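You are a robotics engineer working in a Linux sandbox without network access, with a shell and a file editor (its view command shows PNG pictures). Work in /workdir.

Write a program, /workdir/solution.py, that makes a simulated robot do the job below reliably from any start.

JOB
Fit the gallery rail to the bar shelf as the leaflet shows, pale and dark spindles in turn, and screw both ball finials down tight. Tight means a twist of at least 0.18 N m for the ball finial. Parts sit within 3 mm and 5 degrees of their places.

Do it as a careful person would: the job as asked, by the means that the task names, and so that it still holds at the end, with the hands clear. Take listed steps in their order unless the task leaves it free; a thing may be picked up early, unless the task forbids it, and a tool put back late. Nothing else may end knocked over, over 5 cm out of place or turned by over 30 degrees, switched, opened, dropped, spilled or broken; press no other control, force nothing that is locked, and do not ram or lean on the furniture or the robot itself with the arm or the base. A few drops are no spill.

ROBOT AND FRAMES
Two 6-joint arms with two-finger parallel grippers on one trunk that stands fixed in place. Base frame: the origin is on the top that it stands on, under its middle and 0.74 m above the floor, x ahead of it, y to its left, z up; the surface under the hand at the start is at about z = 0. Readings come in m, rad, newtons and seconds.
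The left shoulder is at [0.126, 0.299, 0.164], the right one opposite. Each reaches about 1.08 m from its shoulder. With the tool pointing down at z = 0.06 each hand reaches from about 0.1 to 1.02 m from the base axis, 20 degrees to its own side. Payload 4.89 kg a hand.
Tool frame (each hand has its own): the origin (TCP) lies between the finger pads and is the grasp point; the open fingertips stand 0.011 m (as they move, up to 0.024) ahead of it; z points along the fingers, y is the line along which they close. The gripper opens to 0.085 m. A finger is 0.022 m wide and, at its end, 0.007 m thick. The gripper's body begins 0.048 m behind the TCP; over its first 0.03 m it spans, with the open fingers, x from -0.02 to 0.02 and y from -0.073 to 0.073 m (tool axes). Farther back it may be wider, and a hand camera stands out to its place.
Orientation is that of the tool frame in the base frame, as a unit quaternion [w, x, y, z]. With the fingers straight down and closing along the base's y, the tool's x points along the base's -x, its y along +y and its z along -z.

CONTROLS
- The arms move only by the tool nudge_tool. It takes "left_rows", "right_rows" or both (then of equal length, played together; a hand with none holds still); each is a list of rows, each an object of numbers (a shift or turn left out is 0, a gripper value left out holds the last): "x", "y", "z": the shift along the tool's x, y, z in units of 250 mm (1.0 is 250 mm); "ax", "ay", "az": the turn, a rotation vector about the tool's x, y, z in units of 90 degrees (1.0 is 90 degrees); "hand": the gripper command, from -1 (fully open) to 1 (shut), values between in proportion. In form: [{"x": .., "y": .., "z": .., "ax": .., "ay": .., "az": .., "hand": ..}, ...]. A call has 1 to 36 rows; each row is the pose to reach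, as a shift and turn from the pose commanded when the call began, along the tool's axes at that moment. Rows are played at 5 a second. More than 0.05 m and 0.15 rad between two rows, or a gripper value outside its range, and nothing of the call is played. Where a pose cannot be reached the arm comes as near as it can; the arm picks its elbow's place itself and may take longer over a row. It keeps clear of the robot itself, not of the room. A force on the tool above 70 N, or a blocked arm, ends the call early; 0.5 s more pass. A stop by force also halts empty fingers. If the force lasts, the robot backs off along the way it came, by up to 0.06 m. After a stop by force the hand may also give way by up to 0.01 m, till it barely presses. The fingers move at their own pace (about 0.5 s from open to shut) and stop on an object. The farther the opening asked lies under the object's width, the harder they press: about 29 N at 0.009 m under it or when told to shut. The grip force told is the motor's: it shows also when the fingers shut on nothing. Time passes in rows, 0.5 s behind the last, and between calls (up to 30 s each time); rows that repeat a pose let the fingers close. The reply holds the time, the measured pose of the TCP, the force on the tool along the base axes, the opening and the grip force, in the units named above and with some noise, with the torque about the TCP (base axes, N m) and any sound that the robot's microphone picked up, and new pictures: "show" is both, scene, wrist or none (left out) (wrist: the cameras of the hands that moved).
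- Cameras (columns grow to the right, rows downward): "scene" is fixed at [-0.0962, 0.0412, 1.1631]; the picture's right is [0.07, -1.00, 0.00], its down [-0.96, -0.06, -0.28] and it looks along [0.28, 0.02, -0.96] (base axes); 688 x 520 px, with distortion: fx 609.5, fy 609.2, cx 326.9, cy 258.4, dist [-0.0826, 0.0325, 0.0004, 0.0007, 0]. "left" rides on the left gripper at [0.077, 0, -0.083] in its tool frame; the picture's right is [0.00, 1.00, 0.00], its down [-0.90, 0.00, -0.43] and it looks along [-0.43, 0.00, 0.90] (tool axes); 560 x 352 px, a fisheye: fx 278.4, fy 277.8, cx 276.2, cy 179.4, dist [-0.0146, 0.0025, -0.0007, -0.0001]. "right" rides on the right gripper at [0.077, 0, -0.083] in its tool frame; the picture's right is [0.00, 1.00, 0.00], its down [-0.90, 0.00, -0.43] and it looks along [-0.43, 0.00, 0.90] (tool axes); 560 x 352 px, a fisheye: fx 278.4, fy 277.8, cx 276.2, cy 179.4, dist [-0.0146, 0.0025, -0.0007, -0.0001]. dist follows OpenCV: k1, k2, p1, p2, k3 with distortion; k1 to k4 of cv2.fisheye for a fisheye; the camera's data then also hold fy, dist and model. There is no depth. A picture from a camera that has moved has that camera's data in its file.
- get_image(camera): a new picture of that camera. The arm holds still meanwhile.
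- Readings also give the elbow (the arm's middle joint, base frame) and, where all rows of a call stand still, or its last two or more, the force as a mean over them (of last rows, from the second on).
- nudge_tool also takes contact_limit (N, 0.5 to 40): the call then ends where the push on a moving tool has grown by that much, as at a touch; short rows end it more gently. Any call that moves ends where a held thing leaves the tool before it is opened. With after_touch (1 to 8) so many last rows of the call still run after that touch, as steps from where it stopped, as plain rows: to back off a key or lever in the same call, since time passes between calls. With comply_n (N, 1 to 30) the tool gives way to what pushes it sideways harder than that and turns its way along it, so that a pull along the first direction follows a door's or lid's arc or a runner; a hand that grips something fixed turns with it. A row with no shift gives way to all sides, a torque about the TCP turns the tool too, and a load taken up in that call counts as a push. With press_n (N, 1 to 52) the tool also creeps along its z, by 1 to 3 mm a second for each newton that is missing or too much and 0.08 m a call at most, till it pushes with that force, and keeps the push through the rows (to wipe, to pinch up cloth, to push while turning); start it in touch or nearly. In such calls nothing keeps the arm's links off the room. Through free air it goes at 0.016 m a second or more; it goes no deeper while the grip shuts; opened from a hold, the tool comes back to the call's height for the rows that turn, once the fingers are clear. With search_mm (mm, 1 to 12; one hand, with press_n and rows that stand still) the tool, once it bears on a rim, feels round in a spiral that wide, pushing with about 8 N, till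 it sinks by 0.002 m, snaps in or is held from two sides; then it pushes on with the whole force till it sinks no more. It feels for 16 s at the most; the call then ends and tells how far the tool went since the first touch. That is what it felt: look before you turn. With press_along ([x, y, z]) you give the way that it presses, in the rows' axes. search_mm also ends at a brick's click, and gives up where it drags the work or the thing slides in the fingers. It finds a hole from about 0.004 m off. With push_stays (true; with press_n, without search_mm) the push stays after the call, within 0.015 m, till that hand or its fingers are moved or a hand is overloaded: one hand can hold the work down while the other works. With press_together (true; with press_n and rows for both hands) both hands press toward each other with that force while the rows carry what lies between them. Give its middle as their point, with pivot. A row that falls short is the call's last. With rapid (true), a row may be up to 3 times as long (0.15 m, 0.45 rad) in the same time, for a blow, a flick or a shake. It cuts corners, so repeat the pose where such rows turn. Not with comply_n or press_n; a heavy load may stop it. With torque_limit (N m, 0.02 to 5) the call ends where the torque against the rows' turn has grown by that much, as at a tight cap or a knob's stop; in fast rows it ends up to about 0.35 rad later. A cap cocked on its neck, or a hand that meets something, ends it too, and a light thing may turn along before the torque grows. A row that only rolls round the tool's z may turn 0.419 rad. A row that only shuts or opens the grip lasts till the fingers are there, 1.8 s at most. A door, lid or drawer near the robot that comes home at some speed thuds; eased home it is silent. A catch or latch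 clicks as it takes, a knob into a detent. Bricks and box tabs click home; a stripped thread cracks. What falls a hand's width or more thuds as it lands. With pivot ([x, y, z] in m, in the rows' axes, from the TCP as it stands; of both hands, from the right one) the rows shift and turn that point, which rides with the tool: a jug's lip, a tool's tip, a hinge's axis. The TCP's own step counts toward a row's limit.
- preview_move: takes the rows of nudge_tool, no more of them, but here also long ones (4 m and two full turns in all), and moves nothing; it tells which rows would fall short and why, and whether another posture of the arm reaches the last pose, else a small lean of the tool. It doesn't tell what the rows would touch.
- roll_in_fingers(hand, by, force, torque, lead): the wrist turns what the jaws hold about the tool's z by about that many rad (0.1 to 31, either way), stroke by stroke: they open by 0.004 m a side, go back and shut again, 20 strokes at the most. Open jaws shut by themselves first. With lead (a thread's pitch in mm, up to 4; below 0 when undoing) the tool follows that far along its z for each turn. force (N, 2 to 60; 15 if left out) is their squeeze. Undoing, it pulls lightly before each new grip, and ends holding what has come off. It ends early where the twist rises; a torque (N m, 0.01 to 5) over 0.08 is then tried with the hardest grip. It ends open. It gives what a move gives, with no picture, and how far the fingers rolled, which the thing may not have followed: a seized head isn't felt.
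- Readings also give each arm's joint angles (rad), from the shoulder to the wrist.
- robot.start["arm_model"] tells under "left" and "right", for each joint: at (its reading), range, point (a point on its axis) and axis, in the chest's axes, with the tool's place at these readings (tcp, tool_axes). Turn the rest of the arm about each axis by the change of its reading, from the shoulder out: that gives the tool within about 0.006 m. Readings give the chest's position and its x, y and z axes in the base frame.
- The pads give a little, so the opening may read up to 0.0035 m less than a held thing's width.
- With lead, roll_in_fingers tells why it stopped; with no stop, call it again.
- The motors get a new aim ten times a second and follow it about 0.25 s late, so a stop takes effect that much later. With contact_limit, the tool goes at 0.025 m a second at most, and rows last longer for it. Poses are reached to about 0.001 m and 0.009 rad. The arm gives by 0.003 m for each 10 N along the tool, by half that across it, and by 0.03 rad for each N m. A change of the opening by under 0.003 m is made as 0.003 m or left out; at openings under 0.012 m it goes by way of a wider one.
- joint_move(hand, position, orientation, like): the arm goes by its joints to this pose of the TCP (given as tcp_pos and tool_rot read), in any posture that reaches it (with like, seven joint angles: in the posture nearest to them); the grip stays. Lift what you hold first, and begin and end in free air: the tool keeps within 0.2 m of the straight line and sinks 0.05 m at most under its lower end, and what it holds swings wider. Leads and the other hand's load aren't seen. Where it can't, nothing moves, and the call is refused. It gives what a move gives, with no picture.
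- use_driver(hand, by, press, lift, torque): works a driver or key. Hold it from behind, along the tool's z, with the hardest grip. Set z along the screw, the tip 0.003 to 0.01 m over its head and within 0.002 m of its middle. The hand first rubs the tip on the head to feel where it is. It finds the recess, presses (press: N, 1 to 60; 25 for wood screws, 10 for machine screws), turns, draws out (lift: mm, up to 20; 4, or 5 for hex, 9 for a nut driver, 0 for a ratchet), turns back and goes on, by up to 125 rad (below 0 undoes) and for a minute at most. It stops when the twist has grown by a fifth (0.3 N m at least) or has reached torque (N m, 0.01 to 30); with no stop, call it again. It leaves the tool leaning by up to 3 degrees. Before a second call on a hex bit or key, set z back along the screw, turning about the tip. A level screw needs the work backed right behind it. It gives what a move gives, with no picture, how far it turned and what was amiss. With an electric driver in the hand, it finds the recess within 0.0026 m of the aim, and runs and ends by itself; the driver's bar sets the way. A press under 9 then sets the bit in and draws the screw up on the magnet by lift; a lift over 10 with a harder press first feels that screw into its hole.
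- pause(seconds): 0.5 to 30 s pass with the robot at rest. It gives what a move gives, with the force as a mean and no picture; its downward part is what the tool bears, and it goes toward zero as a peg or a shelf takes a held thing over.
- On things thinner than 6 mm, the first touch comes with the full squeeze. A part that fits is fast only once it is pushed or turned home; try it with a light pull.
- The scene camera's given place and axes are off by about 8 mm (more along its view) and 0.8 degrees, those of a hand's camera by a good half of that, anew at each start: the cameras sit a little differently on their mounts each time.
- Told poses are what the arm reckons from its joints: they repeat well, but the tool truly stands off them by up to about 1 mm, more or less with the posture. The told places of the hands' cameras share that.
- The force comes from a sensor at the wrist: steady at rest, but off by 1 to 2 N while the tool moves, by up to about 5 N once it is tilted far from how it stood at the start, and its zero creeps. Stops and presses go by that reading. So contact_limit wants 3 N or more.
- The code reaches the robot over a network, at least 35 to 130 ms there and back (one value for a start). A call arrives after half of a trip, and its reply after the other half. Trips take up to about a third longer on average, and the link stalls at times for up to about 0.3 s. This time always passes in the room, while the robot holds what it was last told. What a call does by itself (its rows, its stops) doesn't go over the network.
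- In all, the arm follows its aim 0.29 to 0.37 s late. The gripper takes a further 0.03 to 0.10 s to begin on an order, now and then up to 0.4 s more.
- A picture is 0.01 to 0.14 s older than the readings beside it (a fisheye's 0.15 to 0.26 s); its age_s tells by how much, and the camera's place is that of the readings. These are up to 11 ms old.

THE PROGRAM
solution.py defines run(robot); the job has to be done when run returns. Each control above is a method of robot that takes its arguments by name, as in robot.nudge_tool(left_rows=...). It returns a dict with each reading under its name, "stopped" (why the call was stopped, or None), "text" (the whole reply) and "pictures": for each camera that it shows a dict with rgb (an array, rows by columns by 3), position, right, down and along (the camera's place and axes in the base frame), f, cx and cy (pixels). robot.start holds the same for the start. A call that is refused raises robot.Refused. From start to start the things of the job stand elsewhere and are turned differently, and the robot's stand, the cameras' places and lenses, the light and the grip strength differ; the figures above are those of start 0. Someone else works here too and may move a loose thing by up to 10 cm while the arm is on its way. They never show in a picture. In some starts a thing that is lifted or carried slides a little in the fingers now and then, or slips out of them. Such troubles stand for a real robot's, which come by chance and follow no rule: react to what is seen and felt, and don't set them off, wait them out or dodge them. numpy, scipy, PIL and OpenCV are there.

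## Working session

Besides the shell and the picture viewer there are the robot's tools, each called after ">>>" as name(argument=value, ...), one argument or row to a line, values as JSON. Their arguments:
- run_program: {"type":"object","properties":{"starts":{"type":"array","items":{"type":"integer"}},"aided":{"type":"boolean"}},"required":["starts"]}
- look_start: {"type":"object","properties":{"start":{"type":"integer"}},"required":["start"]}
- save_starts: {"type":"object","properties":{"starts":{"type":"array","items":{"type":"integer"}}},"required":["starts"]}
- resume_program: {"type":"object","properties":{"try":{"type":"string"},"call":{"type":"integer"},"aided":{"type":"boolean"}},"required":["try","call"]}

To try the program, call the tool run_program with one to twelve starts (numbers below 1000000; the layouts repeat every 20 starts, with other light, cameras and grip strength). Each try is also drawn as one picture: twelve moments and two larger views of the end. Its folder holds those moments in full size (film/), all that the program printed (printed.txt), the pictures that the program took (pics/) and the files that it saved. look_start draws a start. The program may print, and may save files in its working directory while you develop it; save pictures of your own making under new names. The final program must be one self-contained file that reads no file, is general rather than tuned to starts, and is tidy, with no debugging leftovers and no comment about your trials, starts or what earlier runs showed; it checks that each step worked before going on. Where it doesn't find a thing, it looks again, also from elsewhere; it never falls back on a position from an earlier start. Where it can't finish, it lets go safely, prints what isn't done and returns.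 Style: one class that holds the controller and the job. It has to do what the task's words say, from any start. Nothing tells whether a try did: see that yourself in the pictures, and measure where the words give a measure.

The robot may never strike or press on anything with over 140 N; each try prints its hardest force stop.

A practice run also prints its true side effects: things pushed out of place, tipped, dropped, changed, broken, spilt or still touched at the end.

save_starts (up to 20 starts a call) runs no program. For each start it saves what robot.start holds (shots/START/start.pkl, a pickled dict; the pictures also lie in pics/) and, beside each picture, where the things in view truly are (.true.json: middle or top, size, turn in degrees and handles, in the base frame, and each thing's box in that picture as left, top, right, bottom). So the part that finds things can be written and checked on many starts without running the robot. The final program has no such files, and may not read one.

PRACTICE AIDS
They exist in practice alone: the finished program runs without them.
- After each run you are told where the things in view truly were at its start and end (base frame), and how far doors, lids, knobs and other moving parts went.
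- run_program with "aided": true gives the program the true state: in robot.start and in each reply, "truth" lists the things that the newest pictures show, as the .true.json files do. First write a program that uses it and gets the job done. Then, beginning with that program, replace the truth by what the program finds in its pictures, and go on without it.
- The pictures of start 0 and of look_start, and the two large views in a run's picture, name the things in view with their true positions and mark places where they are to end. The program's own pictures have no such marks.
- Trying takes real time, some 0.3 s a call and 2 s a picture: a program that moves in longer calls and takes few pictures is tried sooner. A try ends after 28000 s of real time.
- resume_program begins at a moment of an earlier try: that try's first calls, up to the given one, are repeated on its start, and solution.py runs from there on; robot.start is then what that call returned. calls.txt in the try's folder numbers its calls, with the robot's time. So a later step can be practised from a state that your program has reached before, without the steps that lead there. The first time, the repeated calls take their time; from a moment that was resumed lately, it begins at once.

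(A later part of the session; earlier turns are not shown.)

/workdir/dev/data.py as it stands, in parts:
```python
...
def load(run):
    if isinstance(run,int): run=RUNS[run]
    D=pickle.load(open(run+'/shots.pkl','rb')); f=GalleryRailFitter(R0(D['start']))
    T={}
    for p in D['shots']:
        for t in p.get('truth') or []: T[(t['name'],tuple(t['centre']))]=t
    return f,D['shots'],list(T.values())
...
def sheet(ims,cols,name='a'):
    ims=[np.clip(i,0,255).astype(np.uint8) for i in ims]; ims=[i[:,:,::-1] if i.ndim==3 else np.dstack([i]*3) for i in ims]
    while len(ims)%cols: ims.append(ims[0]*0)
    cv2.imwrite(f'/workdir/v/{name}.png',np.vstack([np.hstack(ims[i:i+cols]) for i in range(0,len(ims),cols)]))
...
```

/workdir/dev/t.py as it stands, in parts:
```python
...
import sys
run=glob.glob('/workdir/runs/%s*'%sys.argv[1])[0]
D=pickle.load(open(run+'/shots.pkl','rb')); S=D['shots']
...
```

>>> run_program(
  starts=[711,712,713,714,715,716,717,718,719,720,724,725],
)

```text
start 711: the program ran to its end; ended at 1532 s after 467 calls; force stops 0; side effects: none; picture: runs/043_start711/film.png
truly, at the start (base frame, m): bar shelf middle [0.199, 0.089, 0.06], turned -94.0 degrees; pale spindle middle [0.192, 0.497, 0.053], turned -87.0 degrees; dark spindle middle [0.252, 0.5, 0.053], turned -87.0 degrees; pale spindle middle [0.195, 0.447, 0.053], turned -87.0 degrees; dark spindle middle [0.255, 0.45, 0.053], turned -87.0 degrees; pale spindle middle [0.198, 0.397, 0.053], turned -87.0 degrees; dark spindle middle [0.258, 0.4, 0.053], turned -87.0 degrees; pale spindle middle [0.201, 0.347, 0.053], turned -87.0 degrees; end post middle [0.252, -0.213, 0.039], turned 73.0 degrees; end post middle [0.206, -0.279, 0.039], turned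 -112.0 degrees; hand rail middle [0.351, 0.382, 0.021], turned -93.0 degrees; ball finial middle [0.15, -0.148, 0.015], turned 118.0 degrees; ball finial middle [0.14, -0.233, 0.017], turned 161.0 degrees; spindle block middle [0.227, 0.424, 0.011], turned -87.0 degrees; rail rest middle [0.351, 0.382, 0.007], turned -93.0 degrees; gallery rail leaflet middle [0.503, -0.287, 0.133], turned -89.0 degrees
truly, at the end (base frame, m): bar shelf middle [0.197, 0.091, 0.06], turned -95.0 degrees; pale spindle middle [0.152, 0.221, 0.066], turned -102.0 degrees; dark spindle middle [0.149, 0.179, 0.066], turned 62.0 degrees; pale spindle middle [0.145, 0.137, 0.066], turned -12.0 degrees; dark spindle middle [0.142, 0.095, 0.066], turned 33.0 degrees; pale spindle middle [0.139, 0.054, 0.066], turned -12.0 degrees; dark spindle middle [0.135, 0.012, 0.066], turned 78.0 degrees; pale spindle middle [0.132, -0.03, 0.066], turned 18.0 degrees; end post middle [0.128, -0.072, 0.064], turned 153.0 degrees; end post middle [0.155, 0.262, 0.064], turned 164.0 degrees; hand rail middle [0.142, 0.095, 0.101], turned -95.0 degrees; ball finial middle [0.155, 0.263, 0.125], turned -172.0 degrees; ball finial middle [0.129, -0.072, 0.125], turned 150.0 degrees
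Setback with the end post: the fingers stopped 5 mm short of the end post.
Setback with the end post: the fingers stopped 6 mm short of the end post.
A ball finial is down and tight at 0.27 N m.
A ball finial is down and tight at 0.27 N m.

start 712: the program ran to its end; ended at 1601 s after 462 calls; force stops 0; side effects: none; picture: runs/043_start712/film.png
truly, at the start (base frame, m): bar shelf middle [0.208, 0.044, 0.06], turned -89.0 degrees; pale spindle middle [0.249, 0.462, 0.053], turned -90.0 degrees; dark spindle middle [0.309, 0.462, 0.053], turned -90.0 degrees; pale spindle middle [0.249, 0.412, 0.053], turned -90.0 degrees; dark spindle middle [0.309, 0.412, 0.053], turned -90.0 degrees; pale spindle middle [0.249, 0.362, 0.053], turned -90.0 degrees; dark spindle middle [0.309, 0.362, 0.053], turned -90.0 degrees; pale spindle middle [0.249, 0.312, 0.053], turned -90.0 degrees; end post middle [0.214, -0.246, 0.039], turned 21.0 degrees; end post middle [0.342, -0.24, 0.03], turned 159.0 degrees; hand rail middle [0.432, 0.436, 0.021], turned -103.0 degrees; ball finial middle [0.184, -0.192, 0.013], turned 171.0 degrees; ball finial middle [0.214, -0.341, 0.015], turned -131.0 degrees; gallery rail leaflet middle [0.561, -0.247, 0.133], turned -92.0 degrees; rail rest middle [0.407, 0.363, 0.007], turned -95.0 degrees; spindle block middle [0.279, 0.387, 0.011], turned -90.0 degrees
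truly, at the end (base frame, m): bar shelf middle [0.205, 0.044, 0.06], turned -89.0 degrees; pale spindle middle [0.149, 0.169, 0.066], turned -103.0 degrees; dark spindle middle [0.149, 0.127, 0.066], turned -76.0 degrees; pale spindle middle [0.15, 0.085, 0.066], turned 0.0 degrees; dark spindle middle [0.15, 0.043, 0.066], turned 62.0 degrees; pale spindle middle [0.151, 0.001, 0.066], turned -14.0 degrees; dark spindle middle [0.152, -0.041, 0.066], turned 169.0 degrees; pale spindle middle [0.152, -0.083, 0.066], turned 16.0 degrees; end post middle [0.152, -0.124, 0.064], turned 51.0 degrees; end post middle [0.148, 0.21, 0.064], turned 26.0 degrees; hand rail middle [0.151, 0.044, 0.101], turned 91.0 degrees; ball finial middle [0.153, -0.125, 0.125], turned 27.0 degrees; ball finial middle [0.148, 0.211, 0.125], turned -58.0 degrees
A ball finial is down and tight at 0.27 N m.
A ball finial is down and tight at 0.27 N m.

start 713: the program ran to its end; ended at 1472 s after 429 calls; force stops 0; side effects: none; picture: runs/043_start713/film.png
truly, at the start (base frame, m): bar shelf middle [0.227, 0.041, 0.06], turned -92.0 degrees; pale spindle middle [0.24, 0.44, 0.053], turned -90.0 degrees; dark spindle middle [0.3, 0.44, 0.053], turned -90.0 degrees; pale spindle middle [0.24, 0.39, 0.053], turned -90.0 degrees; dark spindle middle [0.3, 0.39, 0.053], turned -90.0 degrees; pale spindle middle [0.24, 0.34, 0.053], turned -90.0 degrees; dark spindle middle [0.3, 0.34, 0.053], turned -90.0 degrees; pale spindle middle [0.24, 0.29, 0.053], turned -90.0 degrees; end post middle [0.307, -0.191, 0.039], turned 45.0 degrees; end post middle [0.313, -0.234, 0.039], turned 96.0 degrees; hand rail middle [0.427, 0.374, 0.021], turned -106.0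 degrees; ball finial middle [0.253, -0.233, 0.022], turned 104.0 degrees; ball finial middle [0.279, -0.346, 0.013], turned -100.0 degrees; gallery rail leaflet middle [0.564, -0.256, 0.133], turned -92.0 degrees; rail rest middle [0.427, 0.374, 0.007], turned -106.0 degrees; peg board middle [0.269, -0.255, 0.012], turned -90.0 degrees
truly, at the end (base frame, m): bar shelf middle [0.223, 0.042, 0.06], turned -92.0 degrees; pale spindle middle [0.172, 0.17, 0.066], turned -105.0 degrees; dark spindle middle [0.171, 0.128, 0.066], turned -90.0 degrees; pale spindle middle [0.17, 0.086, 0.066], turned -15.0 degrees; dark spindle middle [0.168, 0.044, 0.066], turned -105.0 degrees; pale spindle middle [0.167, 0.002, 0.066], turned -135.0 degrees; dark spindle middle [0.165, -0.04, 0.066], turned 135.0 degrees; pale spindle middle [0.164, -0.082, 0.066], turned 30.0 degrees; end post middle [0.163, -0.124, 0.064], turned 42.0 degrees; hand rail middle [0.168, 0.044, 0.101], turned -92.0 degrees; ball finial middle [0.174, 0.212, 0.125], turned -58.0 degrees; ball finial middle [0.163, -0.124, 0.125], turned 144.0 degrees
A ball finial is down and tight at 0.27 N m.
A ball finial is down and tight at 0.27 N m.

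start 714: the program ran to its end; ended at 1430 s after 436 calls; force stops 0; side effects: none; picture: runs/043_start714/film.png
truly, at the start (base frame, m): bar shelf middle [0.197, 0.098, 0.06], turned -96.0 degrees; pale spindle middle [0.193, 0.499, 0.053], turned -88.0 degrees; dark spindle middle [0.253, 0.501, 0.053], turned -88.0 degrees; pale spindle middle [0.195, 0.449, 0.053], turned -88.0 degrees; dark spindle middle [0.255, 0.451, 0.053], turned -88.0 degrees; pale spindle middle [0.197, 0.399, 0.053], turned -88.0 degrees; dark spindle middle [0.257, 0.401, 0.053], turned -88.0 degrees; pale spindle middle [0.199, 0.349, 0.053], turned -88.0 degrees; end post middle [0.148, -0.158, 0.03], turned -64.0 degrees; end post middle [0.118, -0.247, 0.011], turned 84.0 degrees; hand rail middle [0.366, 0.362, 0.021], turned -98.0 degrees; ball finial middle [0.19, -0.175, 0.026], turned -90.0 degrees; ball finial middle [0.312, -0.171, 0.013], turned 94.0 degrees; spindle block middle [0.226, 0.425, 0.011], turned -88.0 degrees; rail rest middle [0.366, 0.362, 0.007], turned -98.0 degrees; gallery rail leaflet middle [0.509, -0.296, 0.133], turned -88.0 degrees
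truly, at the end (base frame, m): bar shelf middle [0.194, 0.097, 0.06], turned -96.0 degrees; pale spindle middle [0.152, 0.228, 0.066], turned -103.0 degrees; dark spindle middle [0.148, 0.186, 0.066], turned 61.0 degrees; pale spindle middle [0.144, 0.144, 0.066], turned -13.0 degrees; dark spindle middle [0.139, 0.103, 0.066], turned -163.0 degrees; pale spindle middle [0.135, 0.061, 0.066], turned 2.0 degrees; dark spindle middle [0.131, 0.019, 0.066], turned 47.0 degrees; pale spindle middle [0.126, -0.023, 0.066], turned 17.0 degrees; end post middle [0.121, -0.064, 0.064], turned -132.0 degrees; end post middle [0.157, 0.27, 0.064], turned 168.0 degrees; hand rail middle [0.14, 0.102, 0.101], turned -96.0 degrees; ball finial middle [0.122, -0.064, 0.125], turned -97.0 degrees; ball finial middle [0.157, 0.27, 0.125], turned -40.0 degrees
A ball finial is down and tight at 0.27 N m.
A ball finial is down and tight at 0.27 N m.

start 715: the program ran to its end; ended at 1465 s after 425 calls; force stops 0; side effects: none; picture: runs/043_start715/film.png
truly, at the start (base frame, m): bar shelf middle [0.201, 0.037, 0.06], turned -83.0 degrees; pale spindle middle [0.203, 0.447, 0.053], turned -87.0 degrees; dark spindle middle [0.263, 0.45, 0.053], turned -87.0 degrees; pale spindle middle [0.206, 0.397, 0.053], turned -87.0 degrees; dark spindle middle [0.266, 0.4, 0.053], turned -87.0 degrees; pale spindle middle [0.208, 0.347, 0.053], turned -87.0 degrees; dark spindle middle [0.268, 0.35, 0.053], turned -87.0 degrees; pale spindle middle [0.211, 0.297, 0.053], turned -87.0 degrees; end post middle [0.254, -0.386, 0.013], turned -25.0 degrees; end post middle [0.113, -0.263, 0.011], turned -91.0 degrees; hand rail middle [0.354, 0.377, 0.021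], turned -96.0 degrees; ball finial middle [0.19, -0.225, 0.026], turned -90.0 degrees; ball finial middle [0.307, -0.233, 0.017], turned 0.0 degrees; gallery rail leaflet middle [0.494, -0.305, 0.133], turned -89.0 degrees; rail rest middle [0.354, 0.377, 0.007], turned -96.0 degrees; spindle block middle [0.237, 0.374, 0.011], turned -87.0 degrees
truly, at the end (base frame, m): bar shelf middle [0.198, 0.039, 0.06], turned -83.0 degrees; pale spindle middle [0.128, 0.157, 0.066], turned -88.0 degrees; dark spindle middle [0.134, 0.115, 0.066], turned -133.0 degrees; pale spindle middle [0.138, 0.074, 0.066], turned 2.0 degrees; dark spindle middle [0.143, 0.032, 0.066], turned -58.0 degrees; pale spindle middle [0.149, -0.009, 0.066], turned -12.0 degrees; dark spindle middle [0.153, -0.052, 0.066], turned -103.0 degrees; pale spindle middle [0.159, -0.093, 0.066], turned 17.0 degrees; end post middle [0.124, 0.198, 0.064], turned 72.0 degrees; end post middle [0.164, -0.135, 0.064], turned -154.0 degrees; hand rail middle [0.144, 0.032, 0.101], turned -83.0 degrees; ball finial middle [0.123, 0.199, 0.125], turned -165.0 degrees; ball finial middle [0.164, -0.135, 0.125], turned -8.0 degrees
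A ball finial is down and tight at 0.27 N m.
A ball finial is down and tight at 0.27 N m.

start 716: the program ran to its end; ended at 1556 s after 447 calls; force stops 0; side effects: none; picture: runs/043_start716/film.png
truly, at the start (base frame, m): bar shelf middle [0.212, 0.057, 0.06], turned -104.0 degrees; pale spindle middle [0.206, 0.499, 0.053], turned -93.0 degrees; dark spindle middle [0.266, 0.497, 0.053], turned -93.0 degrees; pale spindle middle [0.204, 0.45, 0.053], turned -93.0 degrees; dark spindle middle [0.264, 0.447, 0.053], turned -93.0 degrees; pale spindle middle [0.202, 0.4, 0.053], turned -93.0 degrees; dark spindle middle [0.262, 0.397, 0.053], turned -93.0 degrees; pale spindle middle [0.199, 0.35, 0.053], turned -93.0 degrees; end post middle [0.221, -0.207, 0.039], turned -173.0 degrees; end post middle [0.185, -0.299, 0.03], turned -111.0 degrees; hand rail middle [0.379, 0.363, 0.017], turned 84.0 degrees; ball finial middle [0.197, -0.157, 0.022], turned -27.0 degrees; ball finial middle [0.088, -0.212, 0.013], turned -23.0 degrees; rail rest middle [0.356, 0.374, 0.007], turned -84.0 degrees; spindle block middle [0.233, 0.423, 0.011], turned -93.0 degrees; net curtain middle [0.541, 0.679, 0.67], its own corners [[0.422, 0.69, 0.17], [0.641, 0.685, 0.163], [0.663, 0.681, 1.163], [0.44, 0.678, 1.17]], 1% lying open
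truly, at the end (base frame, m): bar shelf middle [0.211, 0.059, 0.06], turned -105.0 degrees; dark spindle middle [0.179, 0.154, 0.066], turned -122.0 degrees; pale spindle middle [0.168, 0.114, 0.066], turned -18.0 degrees; dark spindle middle [0.158, 0.073, 0.066], turned 42.0 degrees; pale spindle middle [0.147, 0.032, 0.066], turned -19.0 degrees; dark spindle middle [0.136, -0.009, 0.066], turned 87.0 degrees; pale spindle middle [0.126, -0.049, 0.066], turned -3.0 degrees; end post middle [0.115, -0.09, 0.064], turned 106.0 degrees; hand rail middle [0.158, 0.073, 0.101], turned 75.0 degrees; ball finial middle [0.116, -0.09, 0.125], turned 4.0 degrees; ball finial middle [0.2, 0.236, 0.125], turned -40.0 degrees
A ball finial is down and tight at 0.27 N m.
A ball finial is down and tight at 0.27 N m.

start 717: the program ran to its end; ended at 2200 s after 696 calls; force stops 0; side effects: wk cloth was pushed out of place; picture: runs/043_start717/film.png
truly, at the start (base frame, m): bar shelf middle [0.225, 0.047, 0.06], turned -89.0 degrees; pale spindle middle [0.24, 0.44, 0.053], turned -90.0 degrees; dark spindle middle [0.3, 0.44, 0.053], turned -90.0 degrees; pale spindle middle [0.24, 0.39, 0.053], turned -90.0 degrees; dark spindle middle [0.3, 0.39, 0.053], turned -90.0 degrees; pale spindle middle [0.24, 0.34, 0.053], turned -90.0 degrees; dark spindle middle [0.3, 0.34, 0.053], turned -90.0 degrees; pale spindle middle [0.24, 0.29, 0.053], turned -90.0 degrees; end post middle [0.327, -0.193, 0.039], turned 103.0 degrees; end post middle [0.367, -0.275, 0.011], turned -90.0 degrees; hand rail middle [0.435, 0.338, 0.02], turned -109.0 degrees; ball finial middle [0.24, -0.164, 0.016], turned 90.0 degrees; ball finial middle [0.274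, -0.367, 0.013], turned -119.0 degrees; gallery rail leaflet middle [0.548, -0.309, 0.133], turned -88.0 degrees; rail rest middle [0.416, 0.319, 0.007], turned -95.0 degrees; spindle block middle [0.27, 0.365, 0.011], turned -90.0 degrees
truly, at the end (base frame, m): bar shelf middle [0.224, 0.048, 0.06], turned -89.0 degrees; pale spindle middle [0.167, 0.174, 0.066], turned -90.0 degrees; dark spindle middle [0.168, 0.131, 0.066], turned -76.0 degrees; pale spindle middle [0.168, 0.089, 0.066], turned -15.0 degrees; dark spindle middle [0.169, 0.047, 0.066], turned -60.0 degrees; pale spindle middle [0.17, 0.005, 0.066], turned -136.0 degrees; dark spindle middle [0.17, -0.036, 0.066], turned 135.0 degrees; pale spindle middle [0.171, -0.079, 0.066], turned 30.0 degrees; end post middle [0.171, -0.121, 0.064], turned 138.0 degrees; end post middle [0.167, 0.216, 0.064], turned -108.0 degrees; hand rail middle [0.169, 0.048, 0.101], turned -89.0 degrees; ball finial middle [0.171, -0.121, 0.125], turned -172.0 degrees; ball finial middle [0.167, 0.215, 0.125], turned 95.0 degrees
Setback with the hand rail: the rail sits askew in the fingers.
Setback with the ball finial: the ball finial could not be brought to its seat.
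Setback with the ball finial: the fingers did not close on the ball finial.
Setback with the ball finial: the fingers did not close on the ball finial.
A ball finial is down and tight at 0.27 N m.
A ball finial is down and tight at 0.27 N m.

start 718: the program ran to its end; ended at 1703 s after 546 calls; force stops 0; side effects: none; picture: runs/043_start718/film.png
truly, at the start (base frame, m): bar shelf middle [0.228, 0.041, 0.06], turned -91.0 degrees; pale spindle middle [0.253, 0.447, 0.053], turned -91.0 degrees; dark spindle middle [0.313, 0.445, 0.053], turned -91.0 degrees; pale spindle middle [0.252, 0.397, 0.053], turned -91.0 degrees; dark spindle middle [0.312, 0.395, 0.053], turned -91.0 degrees; pale spindle middle [0.251, 0.347, 0.053], turned -91.0 degrees; dark spindle middle [0.311, 0.345, 0.053], turned -91.0 degrees; pale spindle middle [0.25, 0.297, 0.053], turned -91.0 degrees; end post middle [0.368, -0.167, 0.011], turned -15.0 degrees; end post middle [0.251, -0.215, 0.039], turned -28.0 degrees; hand rail middle [0.425, 0.408, 0.017], turned 103.0 degrees; ball finial middle [0.237, -0.289, 0.022], turned 131.0 degrees; ball finial middle [0.32, -0.35, 0.013], turned -96.0 degrees; gallery rail leaflet middle [0.557, -0.349, 0.133], turned -89.0 degrees; rail rest middle [0.395, 0.375, 0.007], turned -91.0 degrees; spindle block middle [0.281, 0.371, 0.011], turned -91.0 degrees
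truly, at the end (base frame, m): bar shelf middle [0.225, 0.041, 0.06], turned -91.0 degrees; pale spindle middle [0.172, 0.084, 0.066], turned -16.0 degrees; dark spindle middle [0.172, 0.126, 0.066], turned -77.0 degrees; pale spindle middle [0.169, 0.0, 0.066], turned -17.0 degrees; dark spindle middle [0.17, 0.042, 0.066], turned -76.0 degrees; pale spindle middle [0.174, 0.168, 0.066], turned -65.0 degrees; dark spindle middle [0.168, -0.042, 0.066], turned 119.0 degrees; pale spindle middle [0.167, -0.084, 0.066], turned 29.0 degrees; end post middle [0.175, 0.21, 0.064], turned -1.0 degrees; end post middle [0.166, -0.126, 0.064], turned 15.0 degrees; hand rail middle [0.17, 0.043, 0.101], turned 89.0 degrees; ball finial middle [0.166, -0.125, 0.125], turned -95.0 degrees; ball finial middle [0.175, 0.211, 0.125], turned -86.0 degrees
Setback with the pale spindle: the spindle has slid to the tips of the fingers.
Setback with the end post: the part slipped from the fingers.
Setback with the end post: the right arm was stopped on its way: stopped in row 7 (right hand): the held thing left the tool; the commanded pose is now the measured one.
A ball finial is down and tight at 0.27 N m.
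A ball finial is down and tight at 0.27 N m.

start 719: the program ran to its end; ended at 1578 s after 455 calls; force stops 0; side effects: none; picture: runs/043_start719/film.png
truly, at the start (base frame, m): bar shelf middle [0.185, 0.036, 0.06], turned -90.0 degrees; dark spindle middle [0.256, 0.463, 0.053], turned -89.0 degrees; pale spindle middle [0.197, 0.412, 0.053], turned -89.0 degrees; dark spindle middle [0.257, 0.413, 0.053], turned -89.0 degrees; pale spindle middle [0.199, 0.362, 0.053], turned -89.0 degrees; dark spindle middle [0.259, 0.363, 0.053], turned -89.0 degrees; pale spindle middle [0.2, 0.312, 0.053], turned -89.0 degrees; end post middle [0.254, -0.197, 0.039], turned 145.0 degrees; end post middle [0.319, -0.277, 0.011], turned -90.0 degrees; hand rail middle [0.372, 0.361, 0.021], turned -89.0 degrees; ball finial middle [0.17, -0.205, 0.022], turned 91.0 degrees; ball finial middle [0.19, -0.31, 0.022], turned -46.0 degrees; rail rest middle [0.372, 0.361, 0.007], turned -89.0 degrees; gallery rail leaflet middle [0.495, -0.347, 0.133], turned -91.0 degrees
truly, at the end (base frame, m): bar shelf middle [0.184, 0.037, 0.06], turned -90.0 degrees; pale spindle middle [0.129, 0.163, 0.066], turned -89.0 degrees; dark spindle middle [0.129, 0.121, 0.066], turned -134.0 degrees; pale spindle middle [0.129, 0.079, 0.066], turned 1.0 degrees; dark spindle middle [0.129, 0.038, 0.066], turned 16.0 degrees; pale spindle middle [0.129, -0.005, 0.066], turned -44.0 degrees; dark spindle middle [0.129, -0.047, 0.066], turned -89.0 degrees; pale spindle middle [0.128, -0.089, 0.066], turned 121.0 degrees; end post middle [0.129, -0.13, 0.064], turned -113.0 degrees; end post middle [0.129, 0.205, 0.064], turned -61.0 degrees; hand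 rail middle [0.129, 0.037, 0.101], turned -90.0 degrees; ball finial middle [0.129, -0.131, 0.125], turned 60.0 degrees; ball finial middle [0.129, 0.205, 0.125], turned 21.0 degrees
A ball finial is down and tight at 0.27 N m.
A ball finial is down and tight at 0.27 N m.

start 720: the program ran to its end; ended at 1717 s after 495 calls; force stops 0; side effects: none; picture: runs/043_start720/film.png
truly, at the start (base frame, m): bar shelf middle [0.251, 0.053, 0.06], turned -94.0 degrees; pale spindle middle [0.19, 0.49, 0.053], turned -90.0 degrees; dark spindle middle [0.25, 0.49, 0.053], turned -90.0 degrees; pale spindle middle [0.19, 0.44, 0.053], turned -90.0 degrees; dark spindle middle [0.25, 0.44, 0.053], turned -90.0 degrees; pale spindle middle [0.19, 0.39, 0.053], turned -90.0 degrees; dark spindle middle [0.25, 0.39, 0.053], turned -90.0 degrees; pale spindle middle [0.19, 0.34, 0.053], turned -90.0 degrees; end post middle [0.212, -0.265, 0.039], turned 110.0 degrees; end post middle [0.248, -0.212, 0.039], turned -115.0 degrees; hand rail middle [0.387, 0.366, 0.017], turned -100.0 degrees; ball finial middle [0.18, -0.155, 0.022], turned 64.0 degrees; ball finial middle [0.139, -0.274, 0.017], turned -156.0 degrees; rail rest middle [0.348, 0.372, 0.007], turned -82.0 degrees; net curtain middle [0.541, 0.679, 0.67], its own corners [[0.422, 0.69, 0.17], [0.641, 0.685, 0.163], [0.663, 0.681, 1.163], [0.44, 0.678, 1.17]], 1% lying open; spindle block middle [0.22, 0.415, 0.011], turned -90.0 degrees
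truly, at the end (base frame, m): bar shelf middle [0.249, 0.054, 0.06], turned -94.0 degrees; pale spindle middle [0.204, 0.184, 0.066], turned -91.0 degrees; dark spindle middle [0.201, 0.142, 0.066], turned 59.0 degrees; pale spindle middle [0.198, 0.1, 0.066], turned -15.0 degrees; dark spindle middle [0.194, 0.059, 0.066], turned 30.0 degrees; pale spindle middle [0.191, 0.017, 0.066], turned -30.0 degrees; dark spindle middle [0.188, -0.025, 0.066], turned 104.0 degrees; pale spindle middle [0.184, -0.067, 0.066], turned 44.0 degrees; end post middle [0.207, 0.226, 0.064], turned 140.0 degrees; end post middle [0.181, -0.109, 0.064], turned -51.0 degrees; hand rail middle [0.194, 0.059, 0.101], turned -95.0 degrees; ball finial middle [0.181, -0.109, 0.125], turned 94.0 degrees; ball finial middle [0.207, 0.226, 0.125], turned 17.0 degrees
Setback with the ball finial: the ball finial was not where it had been.
A ball finial is down and tight at 0.27 N m.
A ball finial is down and tight at 0.27 N m.

start 724: the program ran to its end; ended at 1654 s after 495 calls; force stops 0; side effects: none; picture: runs/043_start724/film.png
truly, at the start (base frame, m): bar shelf middle [0.168, 0.087, 0.06], turned -97.0 degrees; pale spindle middle [0.189, 0.492, 0.053], turned -88.0 degrees; dark spindle middle [0.249, 0.494, 0.053], turned -88.0 degrees; pale spindle middle [0.191, 0.442, 0.053], turned -88.0 degrees; dark spindle middle [0.251, 0.444, 0.053], turned -88.0 degrees; pale spindle middle [0.193, 0.392, 0.053], turned -88.0 degrees; dark spindle middle [0.253, 0.394, 0.053], turned -88.0 degrees; pale spindle middle [0.195, 0.342, 0.053], turned -88.0 degrees; end post middle [0.29, -0.29, 0.03], turned -153.0 degrees; end post middle [0.256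, -0.19, 0.039], turned 26.0 degrees; hand rail middle [0.325, 0.378, 0.012], turned -88.0 degrees; ball finial middle [0.176, -0.211, 0.022], turned -95.0 degrees; gallery rail leaflet middle [0.505, -0.295, 0.133], turned -90.0 degrees; yellow duster middle [0.306, -0.41, 0.023], its own corners [[0.299, -0.472, 0.001], [0.39, -0.487, 0.001], [0.306, -0.361, 0.044], [0.216, -0.341, 0.001]], 22% lying open
truly, at the end (base frame, m): bar shelf middle [0.165, 0.085, 0.06], turned -97.0 degrees; pale spindle middle [0.127, 0.217, 0.066], turned -108.0 degrees; dark spindle middle [0.121, 0.176, 0.066], turned 59.0 degrees; pale spindle middle [0.116, 0.134, 0.066], turned -13.0 degrees; dark spindle middle [0.11, 0.093, 0.066], turned 17.0 degrees; pale spindle middle [0.105, 0.051, 0.066], turned -28.0 degrees; dark spindle middle [0.1, 0.009, 0.066], turned 2.0 degrees; pale spindle middle [0.094, -0.032, 0.066], turned 2.0 degrees; end post middle [0.131, 0.259, 0.064], turned 73.0 degrees; end post middle [0.089, -0.075, 0.064], turned 11.0 degrees; hand rail middle [0.111, 0.092, 0.101], turned -97.0 degrees; ball finial middle [0.089, -0.074, 0.125], turned 40.0 degrees; ball finial middle [0.132, 0.259, 0.125], turned -105.0 degrees
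Setback with the pale spindle: the fingers stopped 9 mm short of the pale spindle.
A ball finial is down and tight at 0.27 N m.
A ball finial is down and tight at 0.27 N m.

start 725: the program ran to its end; ended at 1571 s after 488 calls; force stops 0; side effects: none; picture: runs/043_start725/film.png
truly, at the start (base frame, m): bar shelf middle [0.188, 0.096, 0.06], turned -92.0 degrees; end post middle [0.307, -0.118, 0.011], turned -24.0 degrees; end post middle [0.245, -0.322, 0.013], turned -169.0 degrees; hand rail middle [0.371, 0.475, 0.021], turned 79.0 degrees; ball finial middle [0.166, -0.168, 0.022], turned -67.0 degrees; gallery rail leaflet middle [0.508, -0.274, 0.133], turned -93.0 degrees; rail rest middle [0.348, 0.388, 0.007], turned -91.0 degrees; yellow duster middle [0.305, -0.411, 0.022], its own corners [[0.299, -0.473, 0.001], [0.39, -0.486, 0.001], [0.304, -0.36, 0.042], [0.217, -0.341, 0.001]], 22% lying open
truly, at the end (base frame, m): bar shelf middle [0.186, 0.098, 0.06], turned -92.0 degrees; pale spindle middle [0.137, 0.226, 0.066], turned -80.0 degrees; dark spindle middle [0.135, 0.185, 0.066], turned 71.0 degrees; pale spindle middle [0.133, 0.143, 0.066], turned -20.0 degrees; dark spindle middle [0.131, 0.1, 0.066], turned 39.0 degrees; pale spindle middle [0.129, 0.058, 0.066], turned -36.0 degrees; dark spindle middle [0.128, 0.017, 0.066], turned 39.0 degrees; pale spindle middle [0.126, -0.025, 0.066], turned -5.0 degrees; end post middle [0.124, -0.067, 0.064], turned -174.0 degrees; end post middle [0.138, 0.268, 0.064], turned -149.0 degrees; hand rail middle [0.131, 0.101, 0.101], turned -93.0 degrees; ball finial middle [0.124, -0.067, 0.125], turned -142.0 degrees; ball finial middle [0.138, 0.268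, 0.125], turned 84.0 degrees
A ball finial is down and tight at 0.27 N m.
A ball finial is down and tight at 0.27 N m.
```

```bash
cd /workdir; ls runs/043_start717 runs/043_start717/pics | head -20; ls runs/043_start717/pics | tail -80 | grep png | tr '\n' ' '; head -c 600 runs/043_start717/calls.txt; echo; sed -n '480,484p' runs/043_start717/calls.txt | cut -c1-300
```

```text
runs/043_start717:
calls.txt
film
film.png
pics
printed.txt
solution.py

runs/043_start717/pics:
000_left.json
000_left.png
000_right.json
000_right.png
000_scene.json
000_scene.png
009_left.json
009_left.png
011_left.json
011_left.png
015_left.json
596_left.png 603_left.png 605_left.png 607_left.png 614_left.png 616_left.png 619_left.png 621_left.png 633_right.png 635_right.png 637_right.png 639_right.png 651_left.png 653_left.png 655_left.png 657_left.png 662_left.png 668_left.png 670_left.png 672_left.png 684_left.png 687_right.png 689_right.png 691_right.png 693_right.png 695_right.png 697_right.png 699_right.png 710_right.png 712_right.png 714_right.png 716_right.png 727_right.png 729_right.png 731_right.png 733_right.png 738_right.png 744_right.png 746_right.png 758_right.png 1 2.7 s nudge_tool
2 5.7 s nudge_tool
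3 13.6 s nudge_tool
4 15.8 s nudge_tool
5 23.1 s nudge_tool
6 23.2 s get_image
7 26.5 s nudge_tool
8 26.6 s get_image
9 34.5 s nudge_tool
10 35.5 s nudge_tool
11 35.6 s get_image
12 43.6 s nudge_tool
13 51.5 s nudge_tool
14 57.5 s nudge_tool
15 57.5 s get_image
16 65.1 s nudge_tool
17 65.2 s get_image
18 71.2 s nudge_tool
19 71.3 s get_image
20 73.4 s nudge_tool
21 73.5 s get_image
22 75.9 s nudge_tool
23 76.0 s get_image
24 84.0 s nudge_tool
25 90.7 s nudge_tool
26 90.8 s get_image
27 98.9 s nudge_tool
28 106.1 s nudge_tool
29 106.2 s get_image
30 109.8 s
480 1296.2 s nudge_tool
481 1299.3 s nudge_tool
482 1300.9 s nudge_tool
483 1302.0 s nudge_tool
484 1304.0 s nudge_tool
```

View /workdir/runs/043_start717/film.png

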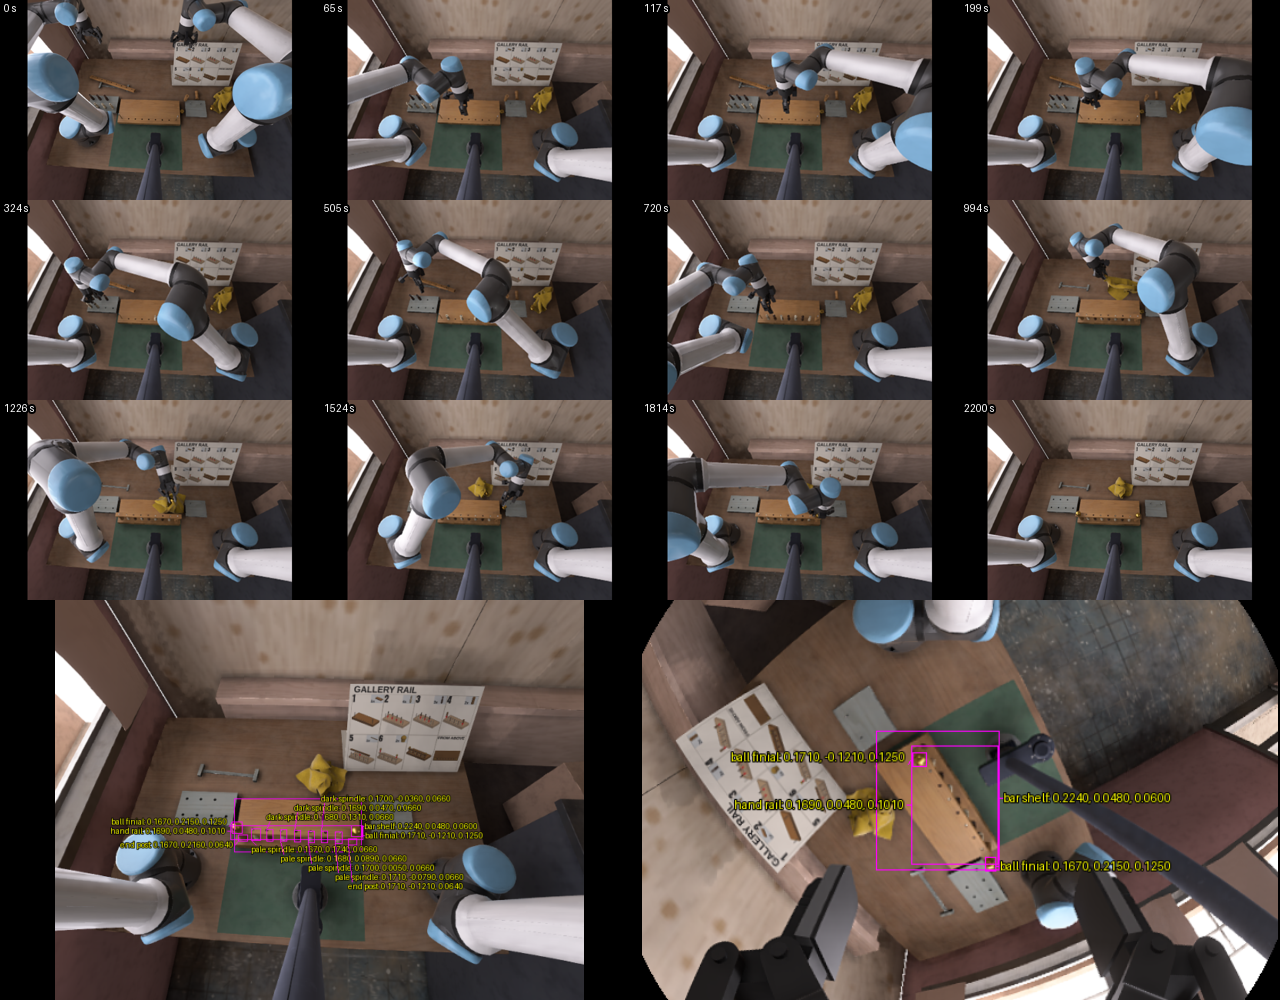

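```bash
cd /workdir; cat runs/043_start717/pics/009_left.json | head -c 900; echo; python - <<'E'
import glob,json
R='/workdir/runs/043_start717/'
calls=[l.split() for l in open(R+'calls.txt')]
g=[c for c in calls if c[3]=='get_image']
P=sorted(p for p in glob.glob(R+'pics/*.png') if '/000_' not in p)
print(len(g),len(P))
for c,p in zip(g,P):
    if 700<float(c[1])<1560:
        j=json.load(open(p[:-3]+'json')); print(p.split('/')[-1][:5],c[0],c[1],[round(x*1000) for x in j['position']],end=' | ')
E
```

```text
{"position": [0.2, 0.0507, 0.4198], "right": [0.0028, 1.0, -0.0003], "down": [0.9805, -0.0027, 0.1966], "along": [0.1966, -0.0009, -0.9805], "f": 278.4, "cx": 276.2, "cy": 179.4, "fy": 277.8, "dist": [-0.0146, 0.0025, -0.0007, -0.0001], "model": "fisheye", "age_s": 0.208}
193 193
299_l 256 700.3 [112, 143, 233] | 301_l 258 705.2 [225, 68, 202] | 303_l 260 707.1 [270, 68, 203] | 305_l 262 712.8 [104, 130, 235] | 308_l 264 719.8 [226, 234, 204] | 310_l 266 725.0 [365, -173, 127] | 312_l 268 731.0 [395, -320, 154] | 315_l 271 741.0 [266, -274, 126] | 318_l 274 752.2 [340, -276, 199] | 331_r 286 788.8 [392, 130, 148] | 333_r 288 794.6 [388, -42, 151] | 336_r 290 802.4 [535, 38, 152] | 338_r 292 807.3 [456, -35, 190] | 343_r 297 817.5 [147, 141, 282] | 350_r 304 838.8 [272, 134, 241] | 352_r 306 841.5 [290, -75, 209] | 355_r 308 847.3 [117, -43, 239] | 357_r 310 851.8 [235, 26, 205] | 359_r 312 853.9 [278, 24, 205] | 361_r 314 859.4 [107, -33, 240] | 363_r 316 865.9 [228, -138, 212] | 365_r 318 870.6 [433, 189, 190] | 367_r 320 875.1 [399, 398, 233] | 369_r 322 879.2 [558, 260, 194] | 371_r 324 883.9 [414, 269, 180] | 383_r 335 906.7 [412, 253, 182] | 385_r 337 910.6 [594, 182, 223] | 387_r 339 914.5 [559, 323, 225] | 389_r 341 919.0 [557, 176, 177] | 394_r 346 930.6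 [172, -30, 259] | 400_r 351 941.6 [172, -35, 199] | 404_r 355 950.3 [274, 52, 238] | 406_r 357 955.3 [283, -267, 136] | 408_r 359 960.9 [277, -417, 166] | 410_r 361 968.6 [374, -371, 139] | 412_r 363 978.5 [250, -362, 198] | 424_r 374 1008.9 [485, 12, 135] | 426_r 376 1015.3 [491, 182, 137] | 428_r 378 1022.1 [351, 53, 133] | 430_r 380 1029.4 [437, 89, 200] | 442_l 391 1065.7 [499, 99, 136] | 444_l 393 1069.7 [412, 247, 136] | 446_l 395 1076.3 [588, 252, 135] | 448_l 397 1083.0 [368, 247, 98] | 459_l 407 1111.9 [349, 63, 131] | 461_l 409 1117.5 [402, -76, 157] | 463_l 411 1123.5 [503, -22, 130] | 465_l 413 1129.5 [379, 23, 196] | 475_l 423 1152.4 [431, 33, 133] | 477_l 425 1157.2 [280, 116, 133] | 480_l 427 1162.5 [426, 209, 133] | 482_l 429 1167.6 [490, 137, 149] | 492_l 439 1189.1 [570, 328, 134] | 494_l 441 1194.2 [608, 193, 136] | 496_l 443 1201.2 [433, 292, 135] | 498_l 445 1206.7 [445, 244, 176] | 503_l 450 1219.5 [193, -47, 259] | 506_l 452 1226.4 [270, -36, 238] | 508_l 454 1228.9 [220, -37, 358] | 510_l 456 1234.6 [174, -44, 258] | 512_l 458 1241.2 [271, -36, 238] | 514_l 460 1243.6 [220, -38, 357] | 516_l 462 1249.3 [173, -45, 258] | 518_l 464 1256.3 [270, -35, 238] | 520_l 466 1258.7 [219, -37, 357] | 522_l 468 1264.4 [173, -45, 258] | 524_l 470 1271.0 [270, -36, 238] | 526_l 472 1273.4 [220, -38, 357] | 528_l 474 1279.2 [173, -45, 258] | 530_l 476 1285.7 [270, -36, 237] | 532_l 478 1288.2 [219, -38, 357] | 541_l 486 1306.2 [451, 153, 139] | 543_l 488 1310.7 [488, 289, 138] | 545_l 490 1317.0 [314, 188, 139] | 547_l 492 1326.3 [330, 338, 156] | 557_l 502 1348.8 [515, 99, 135] | 559_l 504 1354.8 [434, -54, 134] | 561_l 506 1361.7 [567, -30, 161] | 565_l 509 1376.0 [550, 30, 191] | 572_l 516 1391.8 [603, 58, 130] | 574_l 518 1398.2 [430, 60, 131] | 576_l 520 1404.9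 [487, -40, 158] | 578_l 522 1411.8 [533, 46, 196] | 588_l 532 1439.1 [330, -147, 134] | 591_l 534 1443.7 [327, 26, 135] | 594_l 537 1453.7 [466, -7, 134] | 596_l 539 1464.5 [301, -100, 162] | 603_l 546 1484.2 [152, -214, 136] | 605_l 548 1490.0 [326, -216, 135] | 607_l 550 1494.5 [238, -265, 135] | 614_l 557 1512.2 [273, -269, 132] | 616_l 559 1518.6 [241, -122, 159] | 619_l 561 1524.4 [371, -164, 132] | 621_l 563 1535.4 [223, -109, 171] | 
```

```bash
cd /workdir/dev; cat > p.py <<'E'
from data import *
import sys
R=glob.glob('/workdir/runs/%s*'%sys.argv[1])[0]
ims=[]
for i in sys.argv[2:]:
    im=cv2.imread(glob.glob(R+'/pics/%s_*.png'%i)[0])[:,:,::-1]
    im=cv2.resize(im.astype(np.float32),None,fx=.7,fy=.7,interpolation=cv2.INTER_AREA)
    cv2.putText(im,str(i),(5,20),0,.7,(255,255,0),2); ims.append(im)
sheet(ims,3)
E
python p.py 043_start717 310 312 315 318 331 338 424 430 448 465 498 503
```

```text
(no output)
```

View /workdir/v/a.png

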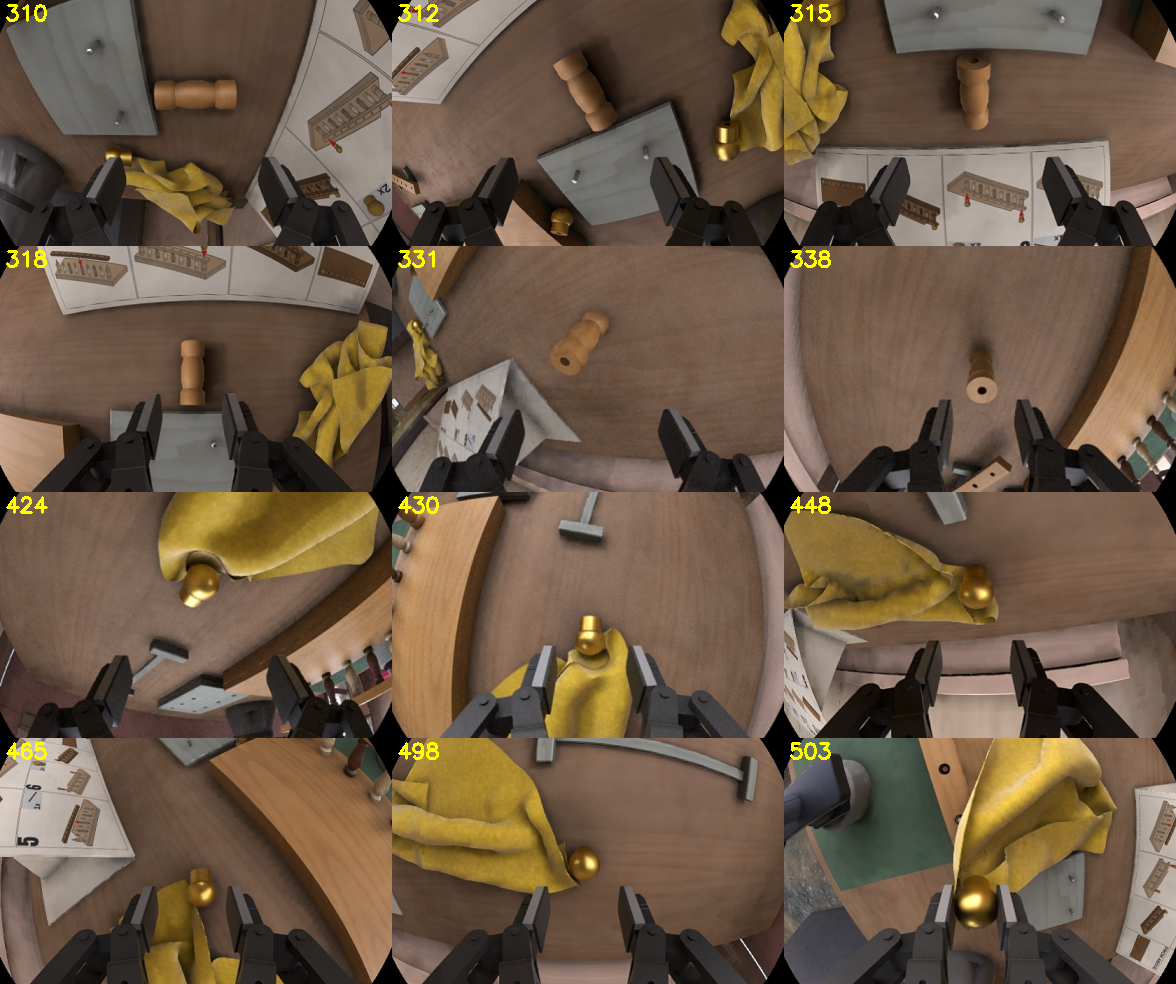

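```bash
cd /workdir/dev; python - <<'E'
from data import *
R='/workdir/runs/043_start717'
ims=[cv2.imread(glob.glob(R+'/pics/%s_*.png'%i)[0])[:,:,::-1] for i in (406,408,410,412)]
sheet(ims,2)
E
cd ..; for r in 039_start17 039_start617 026_start17 025_start17; do echo $r; grep -A12 "STEP ball finial" runs/$r/log.txt | grep -E "found ball|move|sweep|gripped|SETB" | head -14 | cut -c1-150; done
```

```text
039_start17
[383 1020 #112]   found ball finial [ 274.3 -368.    13.6] t86 m0.74 err[ 0.3 -1.   0.6] tilt 81
[383 1020 #112] move left lean 55 open 45 cost 1.6/4.0 to bench [500. 100.  17.] t0
[387 1032 #113]   gripped 0.0272 [-0.2 -0.6  1.9] [-1.2 -0.3 -0.7]
[400 1074 #116]   found ball finial [500.4 101.7  16.4] t0 m0.87 err[ 0.4 -0.3 -0.6] tilt 0
[400 1074 #116] move left lean -0 open 45 cost 0.0/0.1 to seat [ 172.5 -120.7  125.6] t0
[404 1082 #117]   gripped 0.0272 [-0.5 -0.3  0.2] [-0.2 -0.8  0.1]
[434 1346 #124]   found ball finial [ 239.2 -164.6   18. ] t159 m0.74 err[-0.8 -0.6  2. ] tilt 162
[435 1353 #124] sweep left [ 88.7 -15.3   0. ] 1.1 [  5.8  33.7 -94. ]
[438 1360 #124] SETBACK the fingers stopped 4 mm short of the ball finial
[445 1375 #127]   found ball finial [ 239.7 -164.1   17.3] t161 m0.79 err[-0.3 -0.1  1.3] tilt 162
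[447 1389 #127] sweep left [ 88.8 -14.5   0. ] 1.4 [ 10.4  63.4 -76.6]
[457 1416 #130]   found ball finial [ 269.8 -161.6   17.9] t157 m0.81 err[ 0.8 -0.6  1.9] tilt 159
[458 1425 #130] sweep left [89.6 -8.3  0. ] 0.7 [   0.    0. -100.]
[461 1431 #130] SETBACK the fingers stopped 8 mm short of the ball finial
039_start617
[357 930 #102]   found ball finial [ 274.1 -368.4   14.4] t111 m0.66 err[ 0.1 -1.4  1.4] tilt 81
[357 930 #102] move left lean -110 open 45 cost 0.2/4.6 to bench [440. 100.  13.] t81
[362 952 #103]   gripped 0.0269 [ 0.7  0.2 -0.3] [ 0.3 -0.2  0.2]
[365 970 #103] SETBACK the left arm was stopped on its way: stopped in row 36 (left hand): the held thing left the tool; the commanded pose is now the
[382 1000 #110]   found ball finial [571.  104.9  12.4] t72 m0.89 err[ 1.  -0.1 -0.6] tilt 81
[389 1018 #113]   found ball finial [571.  105.   11.9] t80 m0.90 err[ 1.  -0.  -1.1] tilt 81
[389 1018 #113] move left lean 35 open 45 cost 0.7/2.6 to bench [440. 100.  17.] t0
[393 1028 #114]   gripped 0.0273 [0.9 0.4 0.3] [0.4 0.  0.1]
[405 1057 #117]   found ball finial [440.2 100.5  16.4] t0 m0.82 err[ 0.2 -0.5 -0.6] tilt 0
[405 1057 #117] move left lean -0 open 45 cost 0.0/0.1 to seat [ 172.  -121.5  124.6] t0
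[409 1065 #118]   gripped 0.0269 [ 0.6  0.  -0.5] [0.1 0.2 0.2]
[440 1352 #125]   found ball finial [ 239.7 -165.4   18.5] t171 m0.66 err[-0.3 -1.4  2.5] tilt 162
[441 1360 #125] sweep left [ 89.1 -12.5   0. ] 0.6 [  4.7  33.9 -94. ]
[451 1386 #128]   found ball finial [ 256.9 -160.8   17.6] t157 m0.81 err[0.9 0.2 1.6] tilt 159
026_start17
[352 925 #99]   found ball finial [ 274.2 -368.    14.1] t88 m0.75 err[ 0.2 -1.   1.1] tilt 81
[352 925 #99] move left lean 55 open 45 cost 1.7/4.2 to bench [440.  40.  17.] t0
[356 935 #100]   gripped 0.0269 [-0.2 -0.8  2.3] [-0.3 -0.8  0.1]
[368 968 #103]   found ball finial [437.1  38.5  17. ] t0 m0.88 err[ 0.1  0.5 -0. ] tilt 0
[368 968 #103] move left lean -0 open 45 cost 0.0/0.1 to seat [ 171.1 -120.3  125. ] t0
[372 976 #104]   gripped 0.0272 [-0.5 -0.1  1. ] [0.1 0.4 0.5]
[404 1264 #111]   found ball finial [ 239.5 -164.5   17.8] t157 m0.70 err[-0.5 -0.5  1.8] tilt 162
[405 1273 #111] sweep left [ 89.  -13.5   0. ] 0.6 [  5.1  33.8 -94. ]
[415 1297 #114]   found ball finial [ 248.8 -161.    18.1] t160 m0.79 err[ 0.8 -0.   1.1] tilt 161
[415 1297 #114] move left lean -110 open 45 cost 2.3/7.1 to bench [440. 100.  13.] t81
[419 1310 #115]   gripped 0.028 [-3.4 -1.1  1.5] [-0.2 -0.7  1. ]
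[431 1341 #118]   found ball finial [438.7  99.2  13.1] t81 m0.89 err[0.7 0.2 0.1] tilt 81
[431 1341 #118] move left lean 35 open 45 cost 0.8/3.0 to bench [440. 160.  17.] t0
[435 1352 #119]   gripped 0.0272 [-2.5  0.8 -1.1] [-0.7 -0.4 -0.3]
025_start17
[599 1496 #167]   found ball finial [ 274.  -367.8   14.5] t90 m0.74 err[ 0.  -0.8  1.5] tilt 81
[599 1496 #167] move left lean 55 open 45 cost 1.9/4.4 to bench [440.  40.  17.] t0
[603 1510 #168]   gripped 0.0269 [-0.6 -0.6  3.5] [-1.7  1.4 -0.3]
[616 1546 #171]   found ball finial [435.9  37.9  17.4] t0 m0.87 err[ 0.9 -0.1  0.4] tilt 0
[616 1546 #171] move left lean -0 open 45 cost 0.0/0.1 to seat [ 172.  -120.9  125.3] t0
[620 1555 #172]   gripped 0.0277 [-0.8  0.4  0.5] [ 0.4  0.8 -0. ]
[649 1819 #179]   found ball finial [ 239.5 -164.8   18.8] t157 m0.71 err[-0.5 -0.8  2.8] tilt 162
[650 1827 #179] sweep left [90.  0.  0.] 0.3 [ -0.   34.2 -94. ]
[660 1854 #182]   found ball finial [ 242.6 -161.5   18.5] t159 m0.80 err[ 0.6 -0.5  1.5] tilt 161
[662 1866 #182] sweep left [90.  0.  0.] 0.5 [  0.   34.2 -94. ]
[673 1891 #185]   found ball finial [ 243.9 -160.8   18. ] t163 m0.80 err[-0.1  0.2  1. ] tilt 161
[673 1891 #185] move left lean -110 open 45 cost 2.5/7.3 to bench [440. 100.  13.] t81
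[677 1904 #186]   gripped 0.0277 [-1.8  0.8 -1.1] [ 0.8 -0.2 -0.6]
[689 1935 #189]   found ball finial [438.2  98.8  13.2] t81 m0.88 err[ 0.2 -0.2  0.2] tilt 81
```

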